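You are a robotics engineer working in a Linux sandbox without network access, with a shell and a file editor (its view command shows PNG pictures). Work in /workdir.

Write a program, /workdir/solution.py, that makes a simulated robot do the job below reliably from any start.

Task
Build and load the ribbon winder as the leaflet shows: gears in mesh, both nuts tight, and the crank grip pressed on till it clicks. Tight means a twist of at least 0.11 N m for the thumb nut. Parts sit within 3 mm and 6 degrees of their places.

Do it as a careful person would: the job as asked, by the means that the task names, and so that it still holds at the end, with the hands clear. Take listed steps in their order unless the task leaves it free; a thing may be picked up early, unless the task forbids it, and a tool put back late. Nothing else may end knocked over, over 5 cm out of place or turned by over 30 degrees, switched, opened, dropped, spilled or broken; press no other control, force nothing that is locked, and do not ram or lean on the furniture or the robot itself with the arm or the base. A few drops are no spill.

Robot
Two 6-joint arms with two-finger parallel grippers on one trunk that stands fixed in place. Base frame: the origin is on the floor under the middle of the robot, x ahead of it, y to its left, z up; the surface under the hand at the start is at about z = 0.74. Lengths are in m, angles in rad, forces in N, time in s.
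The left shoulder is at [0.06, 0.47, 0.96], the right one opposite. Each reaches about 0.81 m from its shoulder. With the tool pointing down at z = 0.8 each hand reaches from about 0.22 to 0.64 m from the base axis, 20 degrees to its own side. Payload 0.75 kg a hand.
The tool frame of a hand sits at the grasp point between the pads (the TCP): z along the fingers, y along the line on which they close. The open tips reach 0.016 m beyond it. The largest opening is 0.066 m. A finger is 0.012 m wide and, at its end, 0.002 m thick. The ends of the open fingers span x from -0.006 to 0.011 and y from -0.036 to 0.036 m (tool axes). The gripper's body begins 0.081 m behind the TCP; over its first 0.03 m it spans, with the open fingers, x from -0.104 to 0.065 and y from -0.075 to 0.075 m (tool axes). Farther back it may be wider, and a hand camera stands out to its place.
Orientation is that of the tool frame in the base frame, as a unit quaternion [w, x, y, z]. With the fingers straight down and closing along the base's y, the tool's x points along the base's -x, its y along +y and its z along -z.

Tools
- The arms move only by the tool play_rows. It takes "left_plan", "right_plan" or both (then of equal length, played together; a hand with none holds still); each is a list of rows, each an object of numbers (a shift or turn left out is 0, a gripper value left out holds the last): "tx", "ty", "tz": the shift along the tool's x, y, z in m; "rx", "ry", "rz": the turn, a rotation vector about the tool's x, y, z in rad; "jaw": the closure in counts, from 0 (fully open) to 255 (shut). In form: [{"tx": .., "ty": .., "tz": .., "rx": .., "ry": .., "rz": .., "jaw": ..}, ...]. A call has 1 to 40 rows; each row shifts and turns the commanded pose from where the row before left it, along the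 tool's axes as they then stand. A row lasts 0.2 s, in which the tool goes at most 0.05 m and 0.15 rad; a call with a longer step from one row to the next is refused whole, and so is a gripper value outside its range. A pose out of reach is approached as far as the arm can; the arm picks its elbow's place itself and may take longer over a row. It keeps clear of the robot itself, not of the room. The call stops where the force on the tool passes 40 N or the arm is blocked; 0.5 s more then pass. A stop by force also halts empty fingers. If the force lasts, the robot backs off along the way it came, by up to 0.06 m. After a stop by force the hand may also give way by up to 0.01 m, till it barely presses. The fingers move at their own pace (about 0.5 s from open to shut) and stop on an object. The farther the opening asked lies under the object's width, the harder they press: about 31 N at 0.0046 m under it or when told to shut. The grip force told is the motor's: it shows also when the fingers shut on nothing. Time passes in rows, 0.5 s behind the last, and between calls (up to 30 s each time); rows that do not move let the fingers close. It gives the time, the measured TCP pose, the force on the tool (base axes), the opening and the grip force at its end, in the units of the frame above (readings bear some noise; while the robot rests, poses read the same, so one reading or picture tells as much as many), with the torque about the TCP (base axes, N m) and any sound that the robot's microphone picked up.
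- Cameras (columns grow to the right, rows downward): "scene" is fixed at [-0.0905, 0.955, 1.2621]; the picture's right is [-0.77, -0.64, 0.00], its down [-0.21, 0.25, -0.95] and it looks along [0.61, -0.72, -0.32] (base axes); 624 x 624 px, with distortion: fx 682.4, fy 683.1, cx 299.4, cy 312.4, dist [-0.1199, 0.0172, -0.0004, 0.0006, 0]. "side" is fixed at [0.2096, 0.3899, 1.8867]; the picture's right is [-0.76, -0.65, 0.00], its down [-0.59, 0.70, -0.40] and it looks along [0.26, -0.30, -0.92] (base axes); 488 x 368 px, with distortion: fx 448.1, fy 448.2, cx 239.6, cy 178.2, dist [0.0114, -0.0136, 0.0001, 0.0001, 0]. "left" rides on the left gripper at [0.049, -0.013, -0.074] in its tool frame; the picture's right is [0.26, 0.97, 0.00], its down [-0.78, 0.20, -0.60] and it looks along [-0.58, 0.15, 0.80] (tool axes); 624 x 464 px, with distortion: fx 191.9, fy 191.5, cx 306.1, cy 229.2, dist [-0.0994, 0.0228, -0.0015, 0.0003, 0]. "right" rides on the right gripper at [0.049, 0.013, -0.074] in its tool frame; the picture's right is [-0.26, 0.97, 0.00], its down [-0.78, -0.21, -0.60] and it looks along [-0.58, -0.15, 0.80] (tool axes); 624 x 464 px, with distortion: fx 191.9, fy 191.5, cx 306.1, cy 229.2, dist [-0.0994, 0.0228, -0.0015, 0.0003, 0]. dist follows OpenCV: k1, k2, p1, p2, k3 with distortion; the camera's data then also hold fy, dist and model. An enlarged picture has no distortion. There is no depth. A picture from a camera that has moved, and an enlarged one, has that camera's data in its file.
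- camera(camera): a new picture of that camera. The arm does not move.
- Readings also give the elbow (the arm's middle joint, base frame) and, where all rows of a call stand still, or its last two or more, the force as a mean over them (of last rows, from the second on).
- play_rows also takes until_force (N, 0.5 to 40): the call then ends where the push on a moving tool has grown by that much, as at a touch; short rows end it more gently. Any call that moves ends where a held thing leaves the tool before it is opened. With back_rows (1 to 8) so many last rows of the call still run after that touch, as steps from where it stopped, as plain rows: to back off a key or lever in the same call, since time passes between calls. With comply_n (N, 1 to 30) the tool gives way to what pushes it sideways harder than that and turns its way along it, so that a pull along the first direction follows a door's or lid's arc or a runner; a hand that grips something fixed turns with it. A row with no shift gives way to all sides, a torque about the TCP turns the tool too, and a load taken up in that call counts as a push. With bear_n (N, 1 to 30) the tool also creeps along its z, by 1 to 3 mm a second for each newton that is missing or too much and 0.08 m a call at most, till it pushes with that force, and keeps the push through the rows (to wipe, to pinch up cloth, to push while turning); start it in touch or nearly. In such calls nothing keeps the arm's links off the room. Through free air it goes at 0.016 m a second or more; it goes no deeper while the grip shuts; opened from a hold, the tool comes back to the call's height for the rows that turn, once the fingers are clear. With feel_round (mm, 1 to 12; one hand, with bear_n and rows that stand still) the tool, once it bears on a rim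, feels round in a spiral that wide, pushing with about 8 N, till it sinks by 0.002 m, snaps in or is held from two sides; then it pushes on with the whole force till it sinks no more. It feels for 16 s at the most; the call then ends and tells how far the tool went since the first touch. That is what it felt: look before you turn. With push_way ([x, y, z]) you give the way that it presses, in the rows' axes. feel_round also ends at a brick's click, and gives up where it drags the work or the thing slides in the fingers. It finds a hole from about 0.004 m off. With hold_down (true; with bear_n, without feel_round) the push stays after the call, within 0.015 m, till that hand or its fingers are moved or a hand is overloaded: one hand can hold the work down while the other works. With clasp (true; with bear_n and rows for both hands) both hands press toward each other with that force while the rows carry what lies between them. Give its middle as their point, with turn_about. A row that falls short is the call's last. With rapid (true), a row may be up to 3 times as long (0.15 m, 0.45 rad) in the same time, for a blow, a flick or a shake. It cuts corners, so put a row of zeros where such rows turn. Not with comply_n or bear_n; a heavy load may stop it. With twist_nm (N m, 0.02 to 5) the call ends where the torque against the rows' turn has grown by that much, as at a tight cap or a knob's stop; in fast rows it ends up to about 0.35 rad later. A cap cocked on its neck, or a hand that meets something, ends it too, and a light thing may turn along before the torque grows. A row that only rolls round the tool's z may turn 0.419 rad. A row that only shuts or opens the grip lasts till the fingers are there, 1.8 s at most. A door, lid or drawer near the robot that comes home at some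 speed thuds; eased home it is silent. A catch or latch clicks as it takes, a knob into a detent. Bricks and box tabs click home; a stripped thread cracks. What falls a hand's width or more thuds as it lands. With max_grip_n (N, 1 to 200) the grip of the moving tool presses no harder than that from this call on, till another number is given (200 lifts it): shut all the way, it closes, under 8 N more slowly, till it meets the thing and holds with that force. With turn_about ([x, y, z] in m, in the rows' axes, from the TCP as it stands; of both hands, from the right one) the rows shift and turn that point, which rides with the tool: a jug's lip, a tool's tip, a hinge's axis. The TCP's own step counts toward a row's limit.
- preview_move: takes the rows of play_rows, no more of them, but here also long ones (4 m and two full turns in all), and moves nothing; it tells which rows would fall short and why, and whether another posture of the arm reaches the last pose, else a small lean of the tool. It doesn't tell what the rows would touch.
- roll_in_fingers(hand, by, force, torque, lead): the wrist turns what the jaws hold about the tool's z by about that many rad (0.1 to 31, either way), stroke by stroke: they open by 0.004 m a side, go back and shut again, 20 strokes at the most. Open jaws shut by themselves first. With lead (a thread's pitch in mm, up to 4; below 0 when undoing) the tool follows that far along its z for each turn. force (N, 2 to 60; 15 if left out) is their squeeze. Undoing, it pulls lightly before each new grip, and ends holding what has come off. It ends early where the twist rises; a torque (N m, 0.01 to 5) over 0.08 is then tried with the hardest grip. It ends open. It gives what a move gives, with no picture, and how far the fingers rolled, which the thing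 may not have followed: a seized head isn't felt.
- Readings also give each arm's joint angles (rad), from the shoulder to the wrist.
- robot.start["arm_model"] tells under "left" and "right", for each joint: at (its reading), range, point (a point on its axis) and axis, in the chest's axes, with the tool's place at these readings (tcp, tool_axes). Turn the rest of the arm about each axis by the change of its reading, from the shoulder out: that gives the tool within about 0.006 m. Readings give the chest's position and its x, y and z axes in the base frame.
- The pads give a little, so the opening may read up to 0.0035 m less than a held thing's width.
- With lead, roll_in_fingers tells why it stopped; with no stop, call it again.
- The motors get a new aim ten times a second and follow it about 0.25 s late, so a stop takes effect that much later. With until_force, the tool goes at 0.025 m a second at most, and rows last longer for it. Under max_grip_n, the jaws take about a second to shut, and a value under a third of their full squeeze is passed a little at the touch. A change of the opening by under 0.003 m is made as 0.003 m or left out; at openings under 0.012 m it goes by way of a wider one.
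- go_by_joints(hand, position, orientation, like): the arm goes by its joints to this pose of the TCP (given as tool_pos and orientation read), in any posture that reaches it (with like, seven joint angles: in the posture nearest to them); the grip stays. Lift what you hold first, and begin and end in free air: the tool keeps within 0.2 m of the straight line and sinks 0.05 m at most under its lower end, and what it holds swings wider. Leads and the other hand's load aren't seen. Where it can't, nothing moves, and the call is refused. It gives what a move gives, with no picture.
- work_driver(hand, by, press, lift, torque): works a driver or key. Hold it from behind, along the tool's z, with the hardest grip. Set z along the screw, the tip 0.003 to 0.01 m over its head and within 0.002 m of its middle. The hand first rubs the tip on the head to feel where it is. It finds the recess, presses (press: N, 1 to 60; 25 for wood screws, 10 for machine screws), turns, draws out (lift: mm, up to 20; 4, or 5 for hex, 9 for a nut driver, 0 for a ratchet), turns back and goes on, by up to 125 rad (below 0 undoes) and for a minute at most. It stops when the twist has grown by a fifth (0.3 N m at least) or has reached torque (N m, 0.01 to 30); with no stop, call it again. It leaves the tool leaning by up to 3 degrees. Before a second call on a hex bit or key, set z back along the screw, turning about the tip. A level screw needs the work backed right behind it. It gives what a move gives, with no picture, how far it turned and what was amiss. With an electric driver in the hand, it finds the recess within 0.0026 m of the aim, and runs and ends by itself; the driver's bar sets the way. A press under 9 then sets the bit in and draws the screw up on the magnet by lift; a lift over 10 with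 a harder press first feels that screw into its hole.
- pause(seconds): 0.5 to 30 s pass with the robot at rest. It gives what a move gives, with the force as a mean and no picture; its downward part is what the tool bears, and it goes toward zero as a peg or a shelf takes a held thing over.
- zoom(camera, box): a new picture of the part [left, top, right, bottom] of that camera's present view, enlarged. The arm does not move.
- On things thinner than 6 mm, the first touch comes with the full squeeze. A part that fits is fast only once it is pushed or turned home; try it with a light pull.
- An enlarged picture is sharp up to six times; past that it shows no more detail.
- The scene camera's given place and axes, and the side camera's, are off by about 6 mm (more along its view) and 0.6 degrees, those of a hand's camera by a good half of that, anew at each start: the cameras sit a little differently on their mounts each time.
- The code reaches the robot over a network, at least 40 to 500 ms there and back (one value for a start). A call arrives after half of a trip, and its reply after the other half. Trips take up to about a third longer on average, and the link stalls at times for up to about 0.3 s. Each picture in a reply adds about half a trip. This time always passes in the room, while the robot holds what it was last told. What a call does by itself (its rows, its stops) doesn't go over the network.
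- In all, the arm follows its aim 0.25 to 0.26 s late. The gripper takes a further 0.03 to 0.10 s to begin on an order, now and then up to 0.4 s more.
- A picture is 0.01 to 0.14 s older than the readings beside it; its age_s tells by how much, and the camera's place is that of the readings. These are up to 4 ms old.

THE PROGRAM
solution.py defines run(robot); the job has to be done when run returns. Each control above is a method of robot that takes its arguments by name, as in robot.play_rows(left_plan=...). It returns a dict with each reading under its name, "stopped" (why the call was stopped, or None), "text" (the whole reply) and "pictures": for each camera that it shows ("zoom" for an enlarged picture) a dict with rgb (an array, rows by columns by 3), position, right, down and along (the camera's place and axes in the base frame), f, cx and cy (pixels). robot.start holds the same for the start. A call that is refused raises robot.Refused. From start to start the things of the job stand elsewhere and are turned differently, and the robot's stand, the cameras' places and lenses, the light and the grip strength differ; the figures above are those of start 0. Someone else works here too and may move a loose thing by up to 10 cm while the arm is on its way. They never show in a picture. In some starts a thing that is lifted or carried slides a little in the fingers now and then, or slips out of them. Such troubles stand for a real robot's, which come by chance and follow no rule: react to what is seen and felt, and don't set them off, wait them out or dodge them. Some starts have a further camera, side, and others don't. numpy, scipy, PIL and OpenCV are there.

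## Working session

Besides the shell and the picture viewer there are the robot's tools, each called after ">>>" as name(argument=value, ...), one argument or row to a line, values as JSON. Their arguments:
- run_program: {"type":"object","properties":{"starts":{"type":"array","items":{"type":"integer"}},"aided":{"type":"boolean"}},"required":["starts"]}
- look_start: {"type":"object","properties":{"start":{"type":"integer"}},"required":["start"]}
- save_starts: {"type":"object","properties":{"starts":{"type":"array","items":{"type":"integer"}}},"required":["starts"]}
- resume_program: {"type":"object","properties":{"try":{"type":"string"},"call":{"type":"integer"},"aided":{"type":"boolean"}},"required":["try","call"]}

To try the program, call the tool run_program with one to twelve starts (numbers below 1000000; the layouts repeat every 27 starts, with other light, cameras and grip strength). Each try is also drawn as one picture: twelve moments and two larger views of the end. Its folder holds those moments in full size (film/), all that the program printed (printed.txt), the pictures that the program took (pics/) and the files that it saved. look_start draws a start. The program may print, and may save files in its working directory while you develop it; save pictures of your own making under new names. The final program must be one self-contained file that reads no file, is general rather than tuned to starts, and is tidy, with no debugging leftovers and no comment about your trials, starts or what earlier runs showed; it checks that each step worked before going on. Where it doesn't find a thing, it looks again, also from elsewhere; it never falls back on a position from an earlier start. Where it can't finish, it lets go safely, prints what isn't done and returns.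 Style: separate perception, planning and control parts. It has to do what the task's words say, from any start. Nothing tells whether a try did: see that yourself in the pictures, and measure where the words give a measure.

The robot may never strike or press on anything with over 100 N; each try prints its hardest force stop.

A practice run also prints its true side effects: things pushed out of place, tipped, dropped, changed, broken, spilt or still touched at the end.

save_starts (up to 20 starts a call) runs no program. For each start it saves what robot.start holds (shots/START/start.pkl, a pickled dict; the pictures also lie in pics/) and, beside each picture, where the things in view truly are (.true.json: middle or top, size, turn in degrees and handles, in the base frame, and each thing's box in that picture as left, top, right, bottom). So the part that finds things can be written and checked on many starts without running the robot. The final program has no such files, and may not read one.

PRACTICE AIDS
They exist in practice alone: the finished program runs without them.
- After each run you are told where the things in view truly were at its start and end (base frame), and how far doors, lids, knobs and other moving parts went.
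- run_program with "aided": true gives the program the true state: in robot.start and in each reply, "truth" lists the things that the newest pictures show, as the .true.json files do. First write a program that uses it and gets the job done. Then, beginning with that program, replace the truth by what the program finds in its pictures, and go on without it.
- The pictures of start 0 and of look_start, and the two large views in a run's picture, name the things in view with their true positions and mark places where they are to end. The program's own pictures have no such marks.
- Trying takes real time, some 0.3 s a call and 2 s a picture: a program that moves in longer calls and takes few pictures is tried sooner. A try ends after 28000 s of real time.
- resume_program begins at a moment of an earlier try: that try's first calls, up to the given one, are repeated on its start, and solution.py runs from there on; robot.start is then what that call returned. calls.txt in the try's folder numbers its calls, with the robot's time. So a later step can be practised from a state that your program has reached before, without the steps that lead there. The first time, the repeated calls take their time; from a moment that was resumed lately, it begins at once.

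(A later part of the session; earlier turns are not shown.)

```bash
cd /workdir && wc -l src/* && cat dev/build.sh && cat src/70_job.py
```

```text
   113 src/00_head.py
   134 src/10_arm.py
   209 src/20_shapes.py
   101 src/25_scene.py
   155 src/30_view.py
   133 src/35_calib.py
   323 src/40_fit.py
   358 src/50_plan.py
   213 src/60_control.py
   522 src/70_job.py
  2261 total
cd /workdir; cat src/*.py dev/logger.py dev/$1.py > solution.py; python -m py_compile solution.py && rm -rf __pycache__

# ======================================================================================
# The job
# ======================================================================================

SURVEY = [((0.42, 0.33, 0.98), 0, 25), ((0.52, 0.38, 0.95), 0, 25), ((0.50, 0.38, 0.96), 85, 10),
          ((0.50, 0.17, 0.96), -60, 5), ((0.45, 0.10, 0.95), 10, 25), ((0.36, 0.12, 0.96), 55, 10)]
FINGER_BOX = (180, 140, 440, 333)
STROKE = 2.6
LEAD = 0.8 * MM
THREAD_START = 5 * MM
TIGHT, FIRM = 0.17, 0.25
HOVER = 0.1
ATTEMPTS = 5


@dataclass
class Load:
    """A part in a hand's fingers."""
    arm: Arm
    part: Part
    width: float
    held: np.ndarray       # the part's pose in the tool's frame

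    @property
    def pose(self):
        return self.arm.pose @ self.held


class Job:
    """Takes the leaflet's steps in order, and checks each."""

    def __init__(self, robot):
        self.link = Link(robot)
        self.arms = {side: Arm(self.link, side) for side in SIDES}
        self.models = [arm.model for arm in self.arms.values()]
        self.scene = self.load = None
        self.to_do = [part.name for part in make_kit()]

    # ---- getting about ----

    def travel(self, arm, pose):
        part, points = None, np.zeros((0, 3))
        if self.load and self.load.arm is arm:
            part, points = self.load.part, apply(self.load.held, self.load.part.shape.skin[::3])
        arm.follow(plan_travel(arm.model, Room(self.scene.relief([part])), arm.pose, pose, arm.gap, points))

    def park(self, arm):
        rest = hand_pose((0.3, SIDES[arm.side] * 0.45, 1.0), 0)
        if norm(rest[:3, 3] - arm.pose[:3, 3]) > 0.03:
            self.travel(arm, rest) if self.scene else arm.swing(rest)

    def use(self, side):
        """The arm of that side, once the other is out of its way."""
        self.park(next(arm for arm in self.arms.values() if arm.side != side))
        return self.arms[side]

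    # ---- looking ----

    def tour(self, arm):
        """Pictures of the arm's half of the table."""
        views, sign = [], SIDES[arm.side]
        for (x, y, z), yaw, tilt in SURVEY:
            arm.swing(hand_pose((x, sign * y, z), -sign * yaw * DEG, tilt * DEG))
            views.append(arm.look())
        return views

    def survey(self):
        finger_views, views = [], []
        for side, sign in SIDES.items():
            arm = self.use(side)
            arm.swing(hand_pose((0.27, sign * 0.2, 0.9), 0, -0.2))
            finger_views.append(arm.zoom(FINGER_BOX))
            if not calibrate_mount(finger_views[-1]):
                raise Trouble(f"the {side} camera does not see its fingers")
            own = self.tour(arm)
            balance_white(arm.model, own)
            views += own
        *boards, plate = calibrate_arms(self.models, finger_views, views)
        self.scene = read_scene(views, boards, plate)

    def search(self, part):
        """Looks for a part that is not where it was, first round there and then all over the table."""
        views = []
        near = sorted(SIDES, key=lambda side: norm(self.arms[side].pose[:3, 3] - self.scene.base[:3, 3]))
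        part.pose = None
        for side in near:
            arm = self.use(side)
            arm.line(raised(arm.pose, max(0, self.scene.table + 0.16 - apply(arm.pose, PINCH)[2])))
            views += [arm.look()] + self.tour(arm)
            part.pose = find_part(views, self.scene, part)
            if part.pose is not None:
                return
        raise Trouble(f"the {part.name} is nowhere to be seen")

    def inspect(self, part, side, pose):
        """Looks closely at a part from the pose; False if it had to be searched for."""
        arm = self.use(side)
        arm.jaws(FULL_GAP)
        self.travel(arm, pose)
        found = examine([arm.zoom_on(part.centre + (part.radius + 0.012) * BALL)], self.scene, part)
        if found is None:
            self.search(part)
            return False
        part.pose = found
        return True

    def measure_base(self):
        """Measures the base from above, and looks further round if it isn't there."""
        side, pose = plan_look(self.scene, self.models, self.scene.base[:3, 3] + 0.09 * UP)
        arm = self.use(side)
        self.travel(arm, pose)
        views = [arm.look()]
        pose, share = find_base(views, self.scene)
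        if share < 0.5:
            pose, share = find_base(views + self.tour(arm), self.scene)
        note("base", round(share, 2), pose)
        if share < 0.4:
            raise Trouble("the base is nowhere to be seen")
        self.scene.move_base(pose)

    def track_base(self, arm, view):
        """Updates the base's pose from a picture, with a wider one if it isn't where it was."""
        pose, share = fit_base([view], self.scene, self.scene.base)
        if share < 0.4:
            pose, share = max((pose, share), find_base([view, arm.look()], self.scene), key=lambda fit: fit[1])
        note("base", round(share, 2), pose, twist_between(self.scene.base, pose))
        if share < 0.3:
            raise Trouble("the base is not where it was")
        self.scene.move_base(pose)

    # ---- handling ----

    def take(self, part, planner):
        """Picks the part up by the planner's move, after a close look; gives the move."""
        seen_from = None
        for _ in range(6):
            if part.pose is None:
                self.search(part)
            move = planner()
            if move is None and seen_from is not None:
                raise Trouble(f"the {part.name} lies where no hand can take it")
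            if move is None:
                side, pose = plan_look(self.scene, self.models, part.centre)
            else:
                side, pose = move.take.model.side, raised(move.take.pose, 0.03)
            if seen_from is not None and seen_from[0] == side and norm((pose - seen_from[1])[:3, 3]) < 0.03:
                self.pinch(self.use(side), part, move.take)
                return move
            seen_from = (side, pose) if self.inspect(part, side, pose) else None
        raise Trouble(f"the {part.name} could not be made out")

    def pinch(self, arm, part, take):
        """Goes down on the part, grips it and lifts it."""
        arm.jaws(take.opening)
        top = apply(part.pose, part.shape.skin)[:, 2].max()
        over = raised(take.pose, max(top - apply(take.pose, PINCH)[2] + 0.004, 0.008))
        self.travel(arm, over)
        arm.settle(over, within=MM)
        arm.line(raised(take.pose, 2 * MM), 0.004)
        arm.settle(take.pose, within=MM, tries=2)
        note("take", part.name, twist_between(arm.pose, take.pose), take.width, take.opening, take.pose)
        if arm.lower(take.pose, 0.004) > 0.0035:
            raise Trouble(f"the fingers did not get down to the {part.name}")
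        arm.jaws(0, part.squeeze)
        note("gap", arm.gap)
        if not -0.007 < arm.gap - take.width < 0.004:
            raise Trouble(f"the {part.name} was missed")
        held = inv(arm.pose) @ take.swung
        held[1, 3] -= apply(held, apply(take.grasp, PINCH) * UP)[1]
        self.load, part.mounted = Load(arm, part, take.width, held), False
        arm.line(raised(arm.pose, 0.02), 0.008)

    def let_go(self):
        load, self.load = self.load, None
        load.part.pose = load.pose
        load.arm.jaws(load.width + OPENING)
        load.arm.line(raised(load.arm.pose, 0.03), 0.008)

    def sight(self, around=()):
        """Measures how the part sits in the fingers, in a picture that takes in some other points too."""
        load = self.load
        view = load.arm.zoom_on(np.vstack([apply(load.pose, load.part.shape.skin[::7] * 1.1), *around]))
        load.held, share = fit_held(view, load.part, load.held)
        note("held", load.part.name, round(share, 2), load.pose)
        if share < 0.25:
            raise Trouble(f"the {load.part.name} is not seen in the fingers")
        load.part.pose = load.pose
        return view

    def set_down(self, put, goal, keep_out=nowhere):
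        """Carries the load to a free place and lets it go there."""
        load = self.load
        arm, part = load.arm, load.part
        for _ in range(3):
            self.travel(arm, raised(put, 0.02))
            self.sight()
            planned, put = put, aligned(put, load.held, goal)
            if norm(twist_between(planned, put)[:3]) < 5 * DEG:
                break
            tiers = staging_tiers(self.scene, self.models, part, keep_out)
            put, goal = plan_put(self.scene, arm.model, part, load.held, load.width, tiers)
        arm.line(raised(put, 0.004), 0.006)
        arm.settle(raised(put, 0.004), within=MM)
        arm.lower(raised(put, -0.001), 0.004)
        self.let_go()
        if lean_of(part.pose) < (part.rights_from + 5) * DEG:
            part.pose = frame(rz(yaw_of(part.pose)), part.pose[:3, 3])
        part.pose = self.scene.ground().resting(part.shape, part.pose)

    def clear_away(self, part, keep_out):
        move = self.take(part, lambda: plan_staging(self.scene, self.models, part, keep_out))
        self.set_down(move.put, move.goal, keep_out)

    def bring_base(self):
        """Pulls the base to where the hands reach its posts, after clearing its way."""
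        for _ in range(5):
            if base_in_reach(self.models, self.scene.base, 0.02):
                return
            way = plan_drag(self.scene, self.models)

            def swept(points, margin):
                return np.any([plate_covers(pose, points, margin) for pose in way], 0)

            for part in self.scene.parts:
                if part.pose is not None and not part.mounted and swept(part.centre, part.radius + 0.015):
                    self.clear_away(part, swept)
            self.tow(way)
        raise Trouble("the base could not be brought within reach")

    def tow(self, way):
        side, grasp = plan_towing_grasp(self.scene, self.models)
        arm = self.use(side)
        arm.jaws(0.024)
        self.travel(arm, raised(grasp, 0.05))
        before = self.scene.base
        self.track_base(arm, arm.look())
        pose = self.scene.base
        if norm((pose - before)[:3, 3]) > 0.01:
            return
        grasp = shift(*(pose - before)[:3, 3]) @ grasp
        arm.line(raised(grasp, 0.04), 0.008)
        arm.line(grasp, 0.008)
        arm.settle(grasp, within=MM)
        arm.jaws(0)
        note("gap", arm.gap)
        start = arm.pose
        arm.haul([towing_pose(arm.model, start, pose, step) for step in way])
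        towed = arm.pose @ inv(start) @ pose
        self.scene.move_base(frame(rz(yaw_of(towed)), (*towed[:2, 3], pose[2, 3])))
        arm.jaws(0.024)
        arm.line(raised(arm.pose, 0.07), 0.01)
        self.measure_base()

    # ---- putting parts on their posts ----

    def fetch(self, part):
        """Brings the part over its post, by way of handier places if need be."""
        for _ in range(6):
            move = self.take(part, lambda: plan_fetch(self.scene, self.models, part))
            if not move.staging:
                break
            self.set_down(move.put, move.goal)
        else:
            raise Trouble(f"the {part.name} cannot be brought to its post")
        load = self.load
        self.travel(load.arm, raised(move.put, HOVER - part.post[2] * MM))
        self.sight()
        self.track_base(load.arm, load.arm.look())
        put, _ = plan_put(self.scene, load.arm.model, part, load.held, load.width, [[(self.scene.seat(part), 0)]])
        self.travel(load.arm, raised(put, part.rise + 0.008))

    def height(self):
        """How high the load is over its seat."""
        return (inv(self.scene.seat(self.load.part)) @ self.load.pose)[2, 3]

    def aim(self):
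        """Measures load and post in one picture and brings the load just over the post; gives the tool's pose at the seat."""
        arm, part = self.load.arm, self.load.part
        top = raised(self.scene.seat(part), part.rise)[:3, 3]
        self.track_base(arm, self.sight([top + 0.03 * BALL, top - 0.03 * UP + 0.04 * BALL]))
        seat, held = self.scene.seat(part), self.load.held
        if part.shape is NUT:
            if lean_of(held) < 172 * DEG or norm(held[:2, 3]) > 0.004:
                raise Trouble(f"the {part.name} sits askew in the fingers")
            held = frame(ry(np.pi), held[:3, 3])
        seated = aligned(arm.pose, held, seat)
        if part.shape is GRIP:
            arm.settle(raised(seated, part.rise + 0.018), held[:3, 3], MM)
        arm.line(raised(seated, part.rise + 0.003), 0.004)
        arm.settle(raised(seated, part.rise + 0.003), held[:3, 3], 0.6 * MM)
        note("offer", (inv(seat) @ self.load.pose)[:3, 3] - part.rise * UP)
        return seated

    def back_off(self):
        """Lifts the load clear of its post."""
        arm = self.load.arm
        arm.line(raised(arm.pose, 0.003), 0.003, free=False)
        arm.line(raised(arm.pose, self.load.part.rise + 0.008 - self.height()), 0.004)

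    def enter(self):
        """Starts the load on its post; gives the tool's pose at the seat."""
        arm, rise = self.load.arm, self.load.part.rise
        for _ in range(4):
            seated = self.aim()
            for depth in (0.003, 0.007):
                arm.line(raised(seated, rise - depth), 0.003, free=False)
            note("entry", (self.height() - rise) / MM, arm.force)
            if self.height() > rise - 0.004:
                arm.feel()
                note("felt", (self.height() - rise) / MM, arm.force)
            if self.height() < rise - 0.004:
                return seated
            self.back_off()
        raise Trouble(f"the {self.load.part.name} does not go onto its post")

    def slide_home(self, seated):
        """Lowers the load along its post, wiggling it where it hangs or where teeth meet."""
        arm, stalls = self.load.arm, 0
        while self.height() > 1.5 * MM and stalls < 3:
            before = self.height()
            goal = raised(seated, max(before - 0.009, -0.002 - 0.002 * stalls))
            if stalls:
                arm.wiggle(goal, self.scene.seat(self.load.part)[:3, 3], 0.1 * stalls)
            else:
                arm.line(goal, 0.004, free=False)
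            stalls = stalls + 1 if self.height() > before - 2 * MM else 0
            note("slide", (inv(self.scene.seat(self.load.part)) @ self.load.pose)[:3, 3], arm.force)

    def slip_on(self, part):
        if not self.scene.is_seated(part):
            self.fetch(part)
            self.slide_home(self.enter())
            arm = self.load.arm
            self.let_go()
            self.check_seat(arm, part)

    def look_at_post(self, arm, part, enough):
        """Finds whether enough of the part's edges show on its post, and how high it is."""
        seat = self.scene.seat(part)
        part.mounted = False
        view = arm.zoom_on(np.vstack([apply(seat, part.middle) + (part.radius + 0.02) * BALL,
                                      (*seat[:2, 3], self.scene.table) + 0.04 * BALL]))
        self.track_base(arm, view)
        pose, share = fit_on_post(view, self.scene, part)
        note("check", part.name, round(share, 2), pose, inv(self.scene.seat(part)) @ pose)
        part.pose, part.mounted = (pose, True) if share > enough else (None, False)

    def check_seat(self, arm, part):
        self.look_at_post(arm, part, 0.27)
        if not self.scene.is_seated(part):
            raise Trouble(f"the {part.name} does not sit in its place")
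        seat = self.scene.seat(part)
        part.pose = seat @ frame(rz(yaw_of(inv(seat) @ part.pose)))

    # ---- the nuts ----

    def start_nut(self):
        """Sets the nut on its stud and turns it till it bears a light pull; gives the tool's pose at the seat."""
        arm, rise = self.load.arm, self.load.part.rise
        for attempt in range(5):
            arm.roll(-STROKE - arm.joints[5])
            seated = self.aim()
            arm.line(raised(seated, rise - 0.002), 0.003, free=False)
            arm.bear(raised(seated, THREAD_START - MM), 3, (2.5 + attempt / 2) * MM)
            note("entry", (self.height() - rise) / MM, arm.force)
            arm.roll(STROKE - arm.joints[5])
            rest = arm.pose
            arm.line(raised(rest, 0.007), 0.003, free=False)
            note("pull", twist_between(rest, arm.pose), arm.force)
            if (arm.pose - rest)[2, 3] < 0.002:
                arm.line(rest, 0.003, free=False)
                return seated
            self.back_off()
        raise Trouble(f"the {self.load.part.name} does not take the thread")

    def regrip(self, arm, part, height, roll):
        """Opens the fingers, winds the wrist back to the roll and takes the nut anew at that height over its seat."""
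        arm.jaws(part.pinch[0] * MM + 0.01)
        arm.roll(roll - arm.joints[5])
        axes = turn_onto(arm.pose[:3, 2], -UP) @ arm.pose[:3, :3]
        tips = apply(self.scene.seat(part), (height + part.pinch[1] * MM - 1.5 * MM) * UP)
        arm.line(frame(axes, tips + TIP * UP), 0.003)
        arm.jaws(0)
        if abs(arm.gap - part.pinch[0] * MM) > 0.003:
            raise Trouble(f"the fingers lost the {part.name}")

    def screw_on(self, part):
        if part.mounted:
            arm = self.use("right")
            arm.jaws(part.pinch[0] * MM + OPENING)
            self.travel(arm, hand_pose(part.centre + 0.025 * UP, bearing(part.centre - arm.model.shoulder)))
        else:
            self.fetch(part)
            self.start_nut()
            arm, self.load = self.load.arm, None
            part.pose, part.mounted = raised(self.scene.seat(part), THREAD_START), True
        height = self.scene.height(part)
        for _ in range(16):
            height = max(0, height - LEAD * STROKE / np.pi)
            self.regrip(arm, part, height, -STROKE)
            stopped = arm.roll(STROKE - arm.joints[5], twist_nm=0.12)
            note("stroke", arm.joints[5], arm.twist, arm.force, apply(inv(self.scene.seat(part)) @ arm.pose, TIP * UP))
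            if stopped and self.wrench(arm, part, height):
                break
        else:
            raise Trouble(f"the {part.name} does not get tight")
        arm.jaws(part.pinch[0] * MM + OPENING)
        arm.line(raised(arm.pose, 0.03), 0.008)
        self.check_seat(arm, part)

    def wrench(self, arm, part, height):
        """Twists the nut slowly with the full grip; True if it resists as a tight one does."""
        self.regrip(arm, part, height, -0.1)
        most = 0
        for _ in range(12):
            arm.roll(0.03, 0.015)
            most = max(most, arm.twist)
            if most > FIRM:
                break
        note("wrench", most, _)
        return most > TIGHT

    # ---- the crank grip ----

    def measure_pin(self):
        """Finds how the large gear is turned, from two sides."""
        gear, arm, views = self.scene.parts[0], self.use("right"), []
        arm.jaws(FULL_GAP)
        for turn in (-0.9, 0.9):
            self.travel(arm, hand_pose(gear.centre + 0.045 * UP, bearing(gear.centre - arm.model.shoulder) + turn))
            views.append(arm.zoom_on(gear.centre + 0.045 * BALL))
            self.track_base(arm, views[-1])
        gear.pose = fit_pin(views, self.scene, gear)
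        note("check", gear.name, gear.pose)

    def press_on(self, part):
        self.measure_pin()
        self.fetch(part)
        arm, self.link.heard = self.load.arm, ""
        touching = raised(self.enter(), MM)
        arm.line(touching, 0.003, free=False)
        for force in (5, 7, 9, 11):
            arm.bear(touching, force, 3.5 * MM)
            arm.bear(touching, 0)
            if "snap" in self.link.heard or "click" in self.link.heard:
                self.let_go()
                part.mounted = True
                return
        raise Trouble(f"the {part.name} does not click")

    # ---- the whole ----

    def put_aside(self):
        """Sets the load down on a free place."""
        arm, part = self.load.arm, self.load.part
        arm.line(raised(arm.pose, 0.003), 0.003, free=False)
        self.sight()
        tiers = staging_tiers(self.scene, self.models, part, nowhere)
        self.set_down(*plan_put(self.scene, arm.model, part, self.load.held, self.load.width, tiers))

    def free_hands(self):
        """Leaves both hands empty and clear of the work, whatever went before."""
        for arm in self.arms.values():
            if self.load and self.load.arm is arm:
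                if arm.gap > 0.4 * self.load.width:
                    try:
                        self.put_aside()
                    except Trouble as trouble:
                        print(f"{trouble}; letting go where it is")
                if self.load:
                    self.load.part.pose, self.load = None, None
            clear = self.scene.table + 0.12 - apply(arm.pose, PINCH)[2] if self.scene else 0
            if clear > 0:
                arm.jaws(arm.gap + OPENING)
                arm.line(raised(arm.pose, clear), 0.008, free=False)

    def recover(self, part):
        """Frees the hands, measures the base and, if the part is lost, looks whether it is on its post."""
        self.free_hands()
        self.measure_base()
        if part.pose is None:
            side, pose = plan_look(self.scene, self.models, raised(self.scene.seat(part), part.rise)[:3, 3])
            arm = self.use(side)
            arm.jaws(FULL_GAP)
            self.travel(arm, raised(pose, 2 * part.middle[2] - 0.015))
            self.look_at_post(arm, part, 0.38)

    def mount(self, part):
        """Puts a part in its place, starting afresh after each mishap."""
        method = {NUT: self.screw_on, GRIP: self.press_on}.get(part.shape, self.slip_on)
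        for attempt in range(ATTEMPTS):
            try:
                if attempt:
                    self.recover(part)
                self.bring_base()
                return method(part)
            except Trouble as trouble:
                note("trouble", str(trouble))
                print(f"{part.name}, attempt {attempt + 1}: {trouble}")
        raise Trouble(f"the {part.name} could not be fitted")

    def build(self):
        self.survey()
        for part in self.scene.parts:
            self.mount(part)
            self.to_do.remove(part.name)

    def finish(self):
        self.free_hands()
        for arm in self.arms.values():
            self.park(arm)


def run(robot):
    job = Job(robot)
    for step in (job.build, job.finish):
        try:
            step()
        except Trouble as trouble:
            print(f"Stopped: {trouble}.")
    print(f"Not done: {', '.join(job.to_do)}." if job.to_do else "The winder is built and loaded.")
```

```bash
cd /workdir && cat src/00_head.py src/60_control.py dev/logger.py dev/full.py
```

```text
"""Builds and loads the ribbon winder.

The file has five parts: geometry and models, perception, planning, control and the job itself.
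Lengths are in metres unless a table says millimetres; poses are 4 x 4 matrices in the base frame.
"""
import functools
import itertools
from dataclasses import dataclass

import cv2
import numpy as np
from scipy import ndimage, optimize
from scipy.spatial.transform import Rotation

MM = 0.001
DEG = np.pi / 180
UP = np.array([0.0, 0.0, 1.0])
BALL = np.vstack([np.eye(3), -np.eye(3), np.array(list(itertools.product((-1, 1), repeat=3))) / np.sqrt(3)])
SIDES = {"right": -1, "left": 1}


class Trouble(Exception):
    """A step that did not work out."""


# ======================================================================================
# Geometry
# ======================================================================================

def rot(vector):
    return cv2.Rodrigues(np.asarray(vector, float))[0]


def rotvec(matrix):
    return Rotation.from_matrix(matrix).as_rotvec()


def ry(angle):
    c, s = np.cos(angle), np.sin(angle)
    return np.array([[c, 0, s], [0, 1, 0], [-s, 0, c]])


def rz(angle):
    c, s = np.cos(angle), np.sin(angle)
    return np.array([[c, -s, 0], [s, c, 0], [0, 0, 1]])


def frame(axes=np.eye(3), origin=(0, 0, 0)):
    pose = np.eye(4)
    pose[:3, :3], pose[:3, 3] = axes, origin
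    return pose


def shift(x, y, z):
    return frame(origin=(x, y, z))


def inv(pose):
    return frame(pose[:3, :3].T, -pose[:3, :3].T @ pose[:3, 3])


def apply(pose, points):
    return np.asarray(points) @ pose[:3, :3].T + pose[:3, 3]


def twisted(pose, twist):
    """The pose turned about its own origin by twist[:3] and moved by twist[3:], in base axes."""
    return frame(rot(twist[:3]) @ pose[:3, :3], pose[:3, 3] + twist[3:])


def twist_between(start, end):
    return np.r_[rotvec(end[:3, :3] @ start[:3, :3].T), end[:3, 3] - start[:3, 3]]


def raised(pose, height):
    return shift(0, 0, height) @ pose


def norm(vectors):
    return np.linalg.norm(vectors, axis=-1)


def unit(vectors):
    return vectors / (norm(vectors)[..., None] + 1e-12)


def wrap(angle):
    return (angle + np.pi) % (2 * np.pi) - np.pi


def ramp(values, low, high):
    return np.clip((values - low) / (high - low), 0, 1).astype(np.float32)


def bearing(vector):
    return np.arctan2(vector[1], vector[0])


def yaw_of(pose):
    return bearing(pose[:3, 0])


def lean_of(pose):
    return np.arccos(np.clip(pose[2, 2], -1, 1))


def turn_onto(start, end):
    """The least rotation that takes one unit vector to another."""
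    axis = np.cross(start, end)
    if norm(axis) < 1e-9:
        axis = 1e-9 * np.cross(start, [0.6, 0.8, 0])
    return rot(axis / norm(axis) * np.arctan2(norm(axis), start @ end))


# ======================================================================================
# Control
# ======================================================================================

ROW_SHIFT, ROW_TURN = 0.048, 0.145
LEAD_LIMIT = np.array([0.2, 0.2, 0.2, 0.07, 0.07, 0.04])
JOINT_STIFFNESS = np.array([140, 250, 220, 200, 400, 200])
JOINT_DRAG = np.array([0.003, 0.02, 0.005, 0.004, 0.005, 0.005])


class Link:
    """The robot, with its newest readings."""

    def __init__(self, robot):
        self.robot, self.reply = robot, robot.start
        self.heard = ""

    def call(self, name, **arguments):
        try:
            reply = getattr(self.robot, name)(**arguments)
        except self.robot.Refused as refusal:
            raise Trouble(f"{name} was refused: {refusal}") from None
        if "time_s" in reply:
            self.reply = reply
            self.heard += str(reply.get("heard", ""))
        return reply


class Arm:
    """Moves one arm to true poses.

    Each joint trails its command by a sag and, against its motion, by a drag. Both are added to the
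    command, and both are learnt from where the joint comes to rest.
    """

    def __init__(self, link, side):
        self.link, self.side = link, side
        self.model = ArmModel(side, link.reply)
        self.lens = link.reply["pictures"][side]
        self.command = self.model.read_pose(link.reply)
        self.lag = np.c_[np.zeros(6), JOINT_DRAG]
        self.doubt = np.array([np.diag([drag, 0.3 * drag]) ** 2 for drag in JOINT_DRAG])

    @property
    def pose(self):
        return self.model.true_pose(self.link.reply)

    @property
    def joints(self):
        return self.model.inverse(self.model.read_pose(self.link.reply)) + self.model.offsets

    @property
    def gap(self):
        return self.link.reply[self.side + "_finger_gap"]

    @property
    def force(self):
        return np.array(self.link.reply[self.side + "_wrist_force"])

    @property
    def twist(self):
        """The torque against a roll in the tightening sense."""
        return -np.array(self.link.reply[self.side + "_ft_torque"]) @ self.pose[:3, 2]

    def send(self, rows, **options):
        """Plays the rows; gives the reason if they were stopped."""
        for first in range(0, len(rows), 40):
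            reply = self.link.call("play_rows", **{self.side + "_plan": rows[first:first + 40]}, **options)
            stopped = reply["stopped"] or ("the pose was out of reach" if "out of reach" in reply["text"] else None)
            if stopped:
                self.resync()
                return stopped
        return None

    def play(self, commands):
        """Sends commanded poses as rows; gives the reason if they were stopped."""
        rows = []
        for target in commands:
            start, whole = self.command, twist_between(self.command, target)
            count = int(max(norm(whole[:3]) / ROW_TURN, norm(whole[3:]) / ROW_SHIFT)) + 1
            for share in np.arange(1, count + 1) / count:
                pose = between(start, target, share)
                step = inv(self.command) @ pose
                values = np.r_[step[:3, 3], rotvec(step[:3, :3])].tolist()
                rows.append(dict(zip(("tx", "ty", "tz", "rx", "ry", "rz"), values)))
                self.command = pose
        return self.send(rows)

    def resync(self):
        """Takes up the command anew after the robot has changed it by itself."""
        self.command = self.model.read_pose(self.link.reply)
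        self.doubt[:, 0, 0] += JOINT_DRAG ** 2

    def follow(self, path, free=True):
        """Follows true joint angles. In free air the arm learns from where it ends."""
        start = self.joints
        steps = np.diff(np.vstack([start, *path]), axis=0)
        way, commands = np.zeros(6), []
        for q, step in zip(path, steps):
            way = np.where(abs(step) > 5e-5, np.sign(step), way)
            commands.append(q - self.model.offsets + self.lag[:, 0] + self.lag[:, 1] * way)
        commands += [commands[-1], commands[-1] - self.lag[:, 1] * way]
        stopped = self.play([self.model.forward(q) for q in commands])
        if stopped:
            raise Trouble(f"the {self.side} arm stopped: {stopped}")
        if free:
            self.learn(start, path[-1], way)

    def learn(self, start, aim, way):
        travel = norm(aim[:3] - start[:3]) + 0.3 * norm(aim[3:] - start[3:])
        for joint, (miss, moved) in enumerate(zip(aim - self.joints, self.joints - start)):
            drag, doubt = JOINT_DRAG[joint], self.doubt[joint]
            doubt += np.diag([0.05 + travel, 0.02 + 0.2 * travel]) ** 2 * drag ** 2 / 4
            if abs(moved) > 0.001 or abs(miss) > 0.001:
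                row = np.array([1, way[joint]])
                gain = doubt @ row / (row @ doubt @ row + 0.002 ** 2)
                self.lag[joint] += gain * miss
                self.lag[joint, 1] = np.clip(self.lag[joint, 1], 0.3 * drag, 2 * drag)
                doubt -= np.outer(gain, row @ doubt)

    def line(self, pose, step=0.015, free=True):
        """Goes straight to the pose, so far in each row."""
        self.follow(straight_path(self.model, self.pose, pose, step), free)

    def swing(self, pose):
        self.follow(swing_path(self.model, self.pose, pose))

    def settle(self, pose, point=PINCH, within=0.7 * MM, tries=4):
        """Corrects till the point of the tool stands where the pose has it, most closely sideways."""
        for _ in range(tries):
            miss = apply(pose, point) - apply(self.pose, point)
            if norm(miss * [1, 1, 0.3]) < within:
                return
            self.line(pose, 0.005)

    def lower(self, pose, give):
        """Goes down to the pose, aiming up to so much deeper where it lags; gives how far above it it ends."""
        extra = 0
        while True:
            self.line(raised(pose, -extra), 0.004, free=False)
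            left = (apply(self.pose, PINCH) - apply(pose, PINCH))[2]
            if left < 0.8 * MM or extra >= give:
                return left
            extra = min(give, extra + max(left, 2 * MM))

    def haul(self, way):
        """Pulls what the fingers hold along the poses, aiming further ahead the more the tool lags."""
        poses = [between(a, b, share) for a, b in itertools.pairwise([self.pose, *way]) for share in np.linspace(0, 1, 20)]
        places, lead = np.array([pose[:2, 3] for pose in poses]), np.zeros(6)
        lengths = np.r_[0, np.cumsum(norm(np.diff(places, axis=0)))]
        for _ in range(40):
            done = lengths[norm(places - self.pose[:2, 3]).argmin()]
            if done > lengths[-1] - 0.005:
                break
            aim = poses[np.searchsorted(lengths, min(done + 0.02, lengths[-1]))]
            command = twisted(self.model.forward(joints_toward(self.model, aim) - self.model.offsets + self.lag[:, 0]), lead)
            stopped = self.play([between(self.command, command, share) for share in (0.25, 0.5, 0.75, 1)])
            lead = np.clip(lead + 0.5 * twist_between(self.pose, aim), -LEAD_LIMIT, LEAD_LIMIT)
            if stopped or self.gap < 2 * MM:
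                break
        self.line(self.pose, free=False)

    def feel(self):
        """Bears lightly on a rim and feels round for the hole."""
        if not self.send([{}] * 2, bear_n=1.5, feel_round=5, push_way=(-UP @ self.pose[:3, :3]).tolist()):
            self.resync()

    def wiggle(self, pose, point, turn):
        """Aims at the pose while circling round it and turning to and fro about an upright line through the point."""
        q = joints_toward(self.model, pose)
        aim = self.model.forward(q - self.model.offsets + self.lag[:, 0] + self.lag[:, 1] * np.sign(q - self.joints))
        self.play([shift(*(point + 3.5 * MM * way)) @ frame(rz(turn * way[1])) @ shift(*-point) @ aim
                   for way in circle(12)] + [aim])
        self.line(pose, free=False)

    def bear(self, pose, force, sway=0.0):
        """Pushes straight down from the pose with about that force, spirals out by the sway and back, and stays."""
        q = joints_toward(self.model, pose)
        effort = -force * self.model.screws(q, apply(pose, PINCH))[5]
        level = q - self.model.offsets + self.lag[:, 0]
        bearing_down = level + effort / JOINT_STIFFNESS + self.lag[:, 1] * np.tanh(effort) * (0, 1, 0, 0, 0, 0)
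        rise = [self.model.forward(level + (bearing_down - level) * share) for share in (0.4, 0.7, 1)]
        spiral = np.tile(circle(8), (3, 1)) * sway * np.sin(np.linspace(0.3, np.pi, 24))[:, None]
        stopped = self.play(rise + [shift(*way) @ rise[-1] for way in spiral if sway])
        note("press", force, twist_between(pose, self.pose), self.force, self.link.heard)
        if stopped:
            raise Trouble(f"the {self.side} arm stopped: {stopped}")

    def roll(self, angle, step=0.41, **options):
        """Rolls the tool about its own axis; gives the reason if it was stopped."""
        count = int(abs(angle) / step) + 1
        self.command = self.command @ frame(rz(angle))
        return self.send([{"rz": float(angle / count)}] * count, **options)

    def jaws(self, gap, squeeze=FULL_SQUEEZE):
        """Opens the fingers to the gap; at zero they shut on what is between them."""
        self.send([{"jaw": round(255 * (1 - float(np.clip(gap / FULL_GAP, 0, 1))))}], max_grip_n=squeeze)

    def look(self):
        return View(self.link.call("camera", camera=self.side)["pictures"][self.side], self.model, self.link.reply)

    def zoom(self, box):
        reply = self.link.call("zoom", camera=self.side, box=[int(side) for side in box])
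        return View(reply["pictures"]["zoom"], self.model, self.link.reply)

    def zoom_on(self, points):
        """An enlarged picture that takes in all the points."""
        whole = View(self.lens, self.model, self.link.reply)
        pixels = np.clip(whole.project(points), 0, whole.size)
        half = np.clip(np.ptp(pixels, axis=0) / whole.size, 1 / 6, 1).max() * whole.size / 2
        middle = np.clip((pixels.min(0) + pixels.max(0)) / 2, half, whole.size - half)
        return self.zoom(np.r_[middle - half, middle + half])

import pickle
LOG=[]
class Logger:
    def __init__(s,robot):
        s._r=robot;s.start=robot.start;s.Refused=robot.Refused;LOG.append(('start',{},robot.start));s.n=0
    def __getattr__(s,n):
        def f(**k):
            r=getattr(s._r,n)(**k);LOG.append((n,k,r));s.n+=1;return r
        return f
def _f(a):
    if isinstance(a,np.ndarray) and a.shape==(4,4): return '<%.1f %.1f %.1f y%.0f l%.1f>'%(*(a[:3,3]/MM),yaw_of(a)/DEG,lean_of(a)/DEG)
    if isinstance(a,np.ndarray) and a.shape==(6,): return '(%.1f %.1f %.1f|%.1f %.1f %.1f)'%(*(a[:3]/DEG),*(a[3:]/MM))
    if isinstance(a,np.ndarray) and a.shape==(3,): return '[%.1f %.1f %.1f]'%tuple(a/MM if abs(a).max()<.2 else a)
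    if isinstance(a,float): return '%.4g'%a
    return str(a)
NOTES=[];N0=[0]
def ncalls(): return N0[0]+sum(l[0] not in('note','start') for l in LOG)
def note(*a):
    a=a if isinstance(a[0],str) else ('-',*a)
    LOG.append(('note',a,None));NOTES.append('%d %s'%(ncalls(),' '.join(map(_f,a))))
def dump():
    pickle.dump(LOG,open('log.pkl','wb'));open('notes.txt','w').write('\n'.join(NOTES)+'\n')
def save_state(job,name,extra=None):
    n=ncalls();sc=job.scene;note('state',name)
    pickle.dump(dict(arms={h:(a.model.errors,a.model.tint,a.model.given_mount,a.model.shoulder,a.lens,a.command,a.lag,a.doubt) for h,a in job.arms.items()},boards=sc.boards,base=sc.base,parts=[(p.pose,p.mounted) for p in sc.parts],start=job.start0,n=n,extra=extra,reply=job.link.reply),open('state_%s.pkl'%name,'wb'))
def load_state(robot,path,n=None):
    S=pickle.load(open(path,'rb'));now=robot.start;robot.start=S['start'];job=Job(robot);job.link.reply=now if 'time_s' in now else S.get('reply') or job.link.call('pause',seconds=.5);job.extra=S.get('extra');job.start0=S['start'];LOG[0]=('start',{},S['start']);LOG.append(('pause',{},job.link.reply));N0[0]=S.get('n',n)-1;note('n0',N0[0]);NOTES.pop()
    for h,a in job.arms.items(): a.model.errors,a.model.tint,a.model.given_mount,a.model.shoulder,a.lens,a.command,a.lag,a.doubt=S['arms'][h]
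    job.scene=Scene(S['boards'],S['base'])
    for p,(T,m) in zip(job.scene.parts,S['parts']): p.pose,p.mounted=T,m
    note('cal',{h:(a.model.errors,a.model.tint) for h,a in job.arms.items()},S['boards']+[S['base']]);NOTES.pop()
    return job
def begin(robot):
    job=Job(robot);job.start0=robot.start;job.survey()
    note('cal',{h:(a.model.errors,a.model.tint) for h,a in job.arms.items()},job.scene.boards+[job.scene.base]);NOTES.pop();save_state(job,'survey');return job

def truth(job,name):
    return [(*t['centre'],t.get('yaw'),t.get('tilt')) for t in job.link.reply.get('truth',[]) if t['name']==name]
def guarded(f):
    def run(robot):
        try: f(Logger(robot))
        except Exception:
            import traceback;print(traceback.format_exc()[-900:])
        finally: dump()
    return run
def extra_text(r): return [l for l in r['text'].split('\n') if not l.startswith(('left_','right_','chest','time_s')) and 'joints allow' not in l]
_run,_survey,_mount=run,Job.survey,Job.mount
def _s(job):
    _survey(job);note('cal',{h:(a.model.errors,a.model.tint) for h,a in job.arms.items()},job.scene.boards+[job.scene.base]);NOTES.pop()
    note('found',*[p.pose for p in job.scene.parts]);save_state(job,'survey')
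def _m(job,part):
    _mount(job,part);note('done',part.name,job.link.reply['time_s'],*truth(job,part.name if part.shape is not NUT else 'thumb nut'));save_state(job,part.name.replace(' ','_'))
Job.survey,Job.mount=_s,_m
@guarded
def run(robot):
    Job.start0=robot.start;_run(robot)
```

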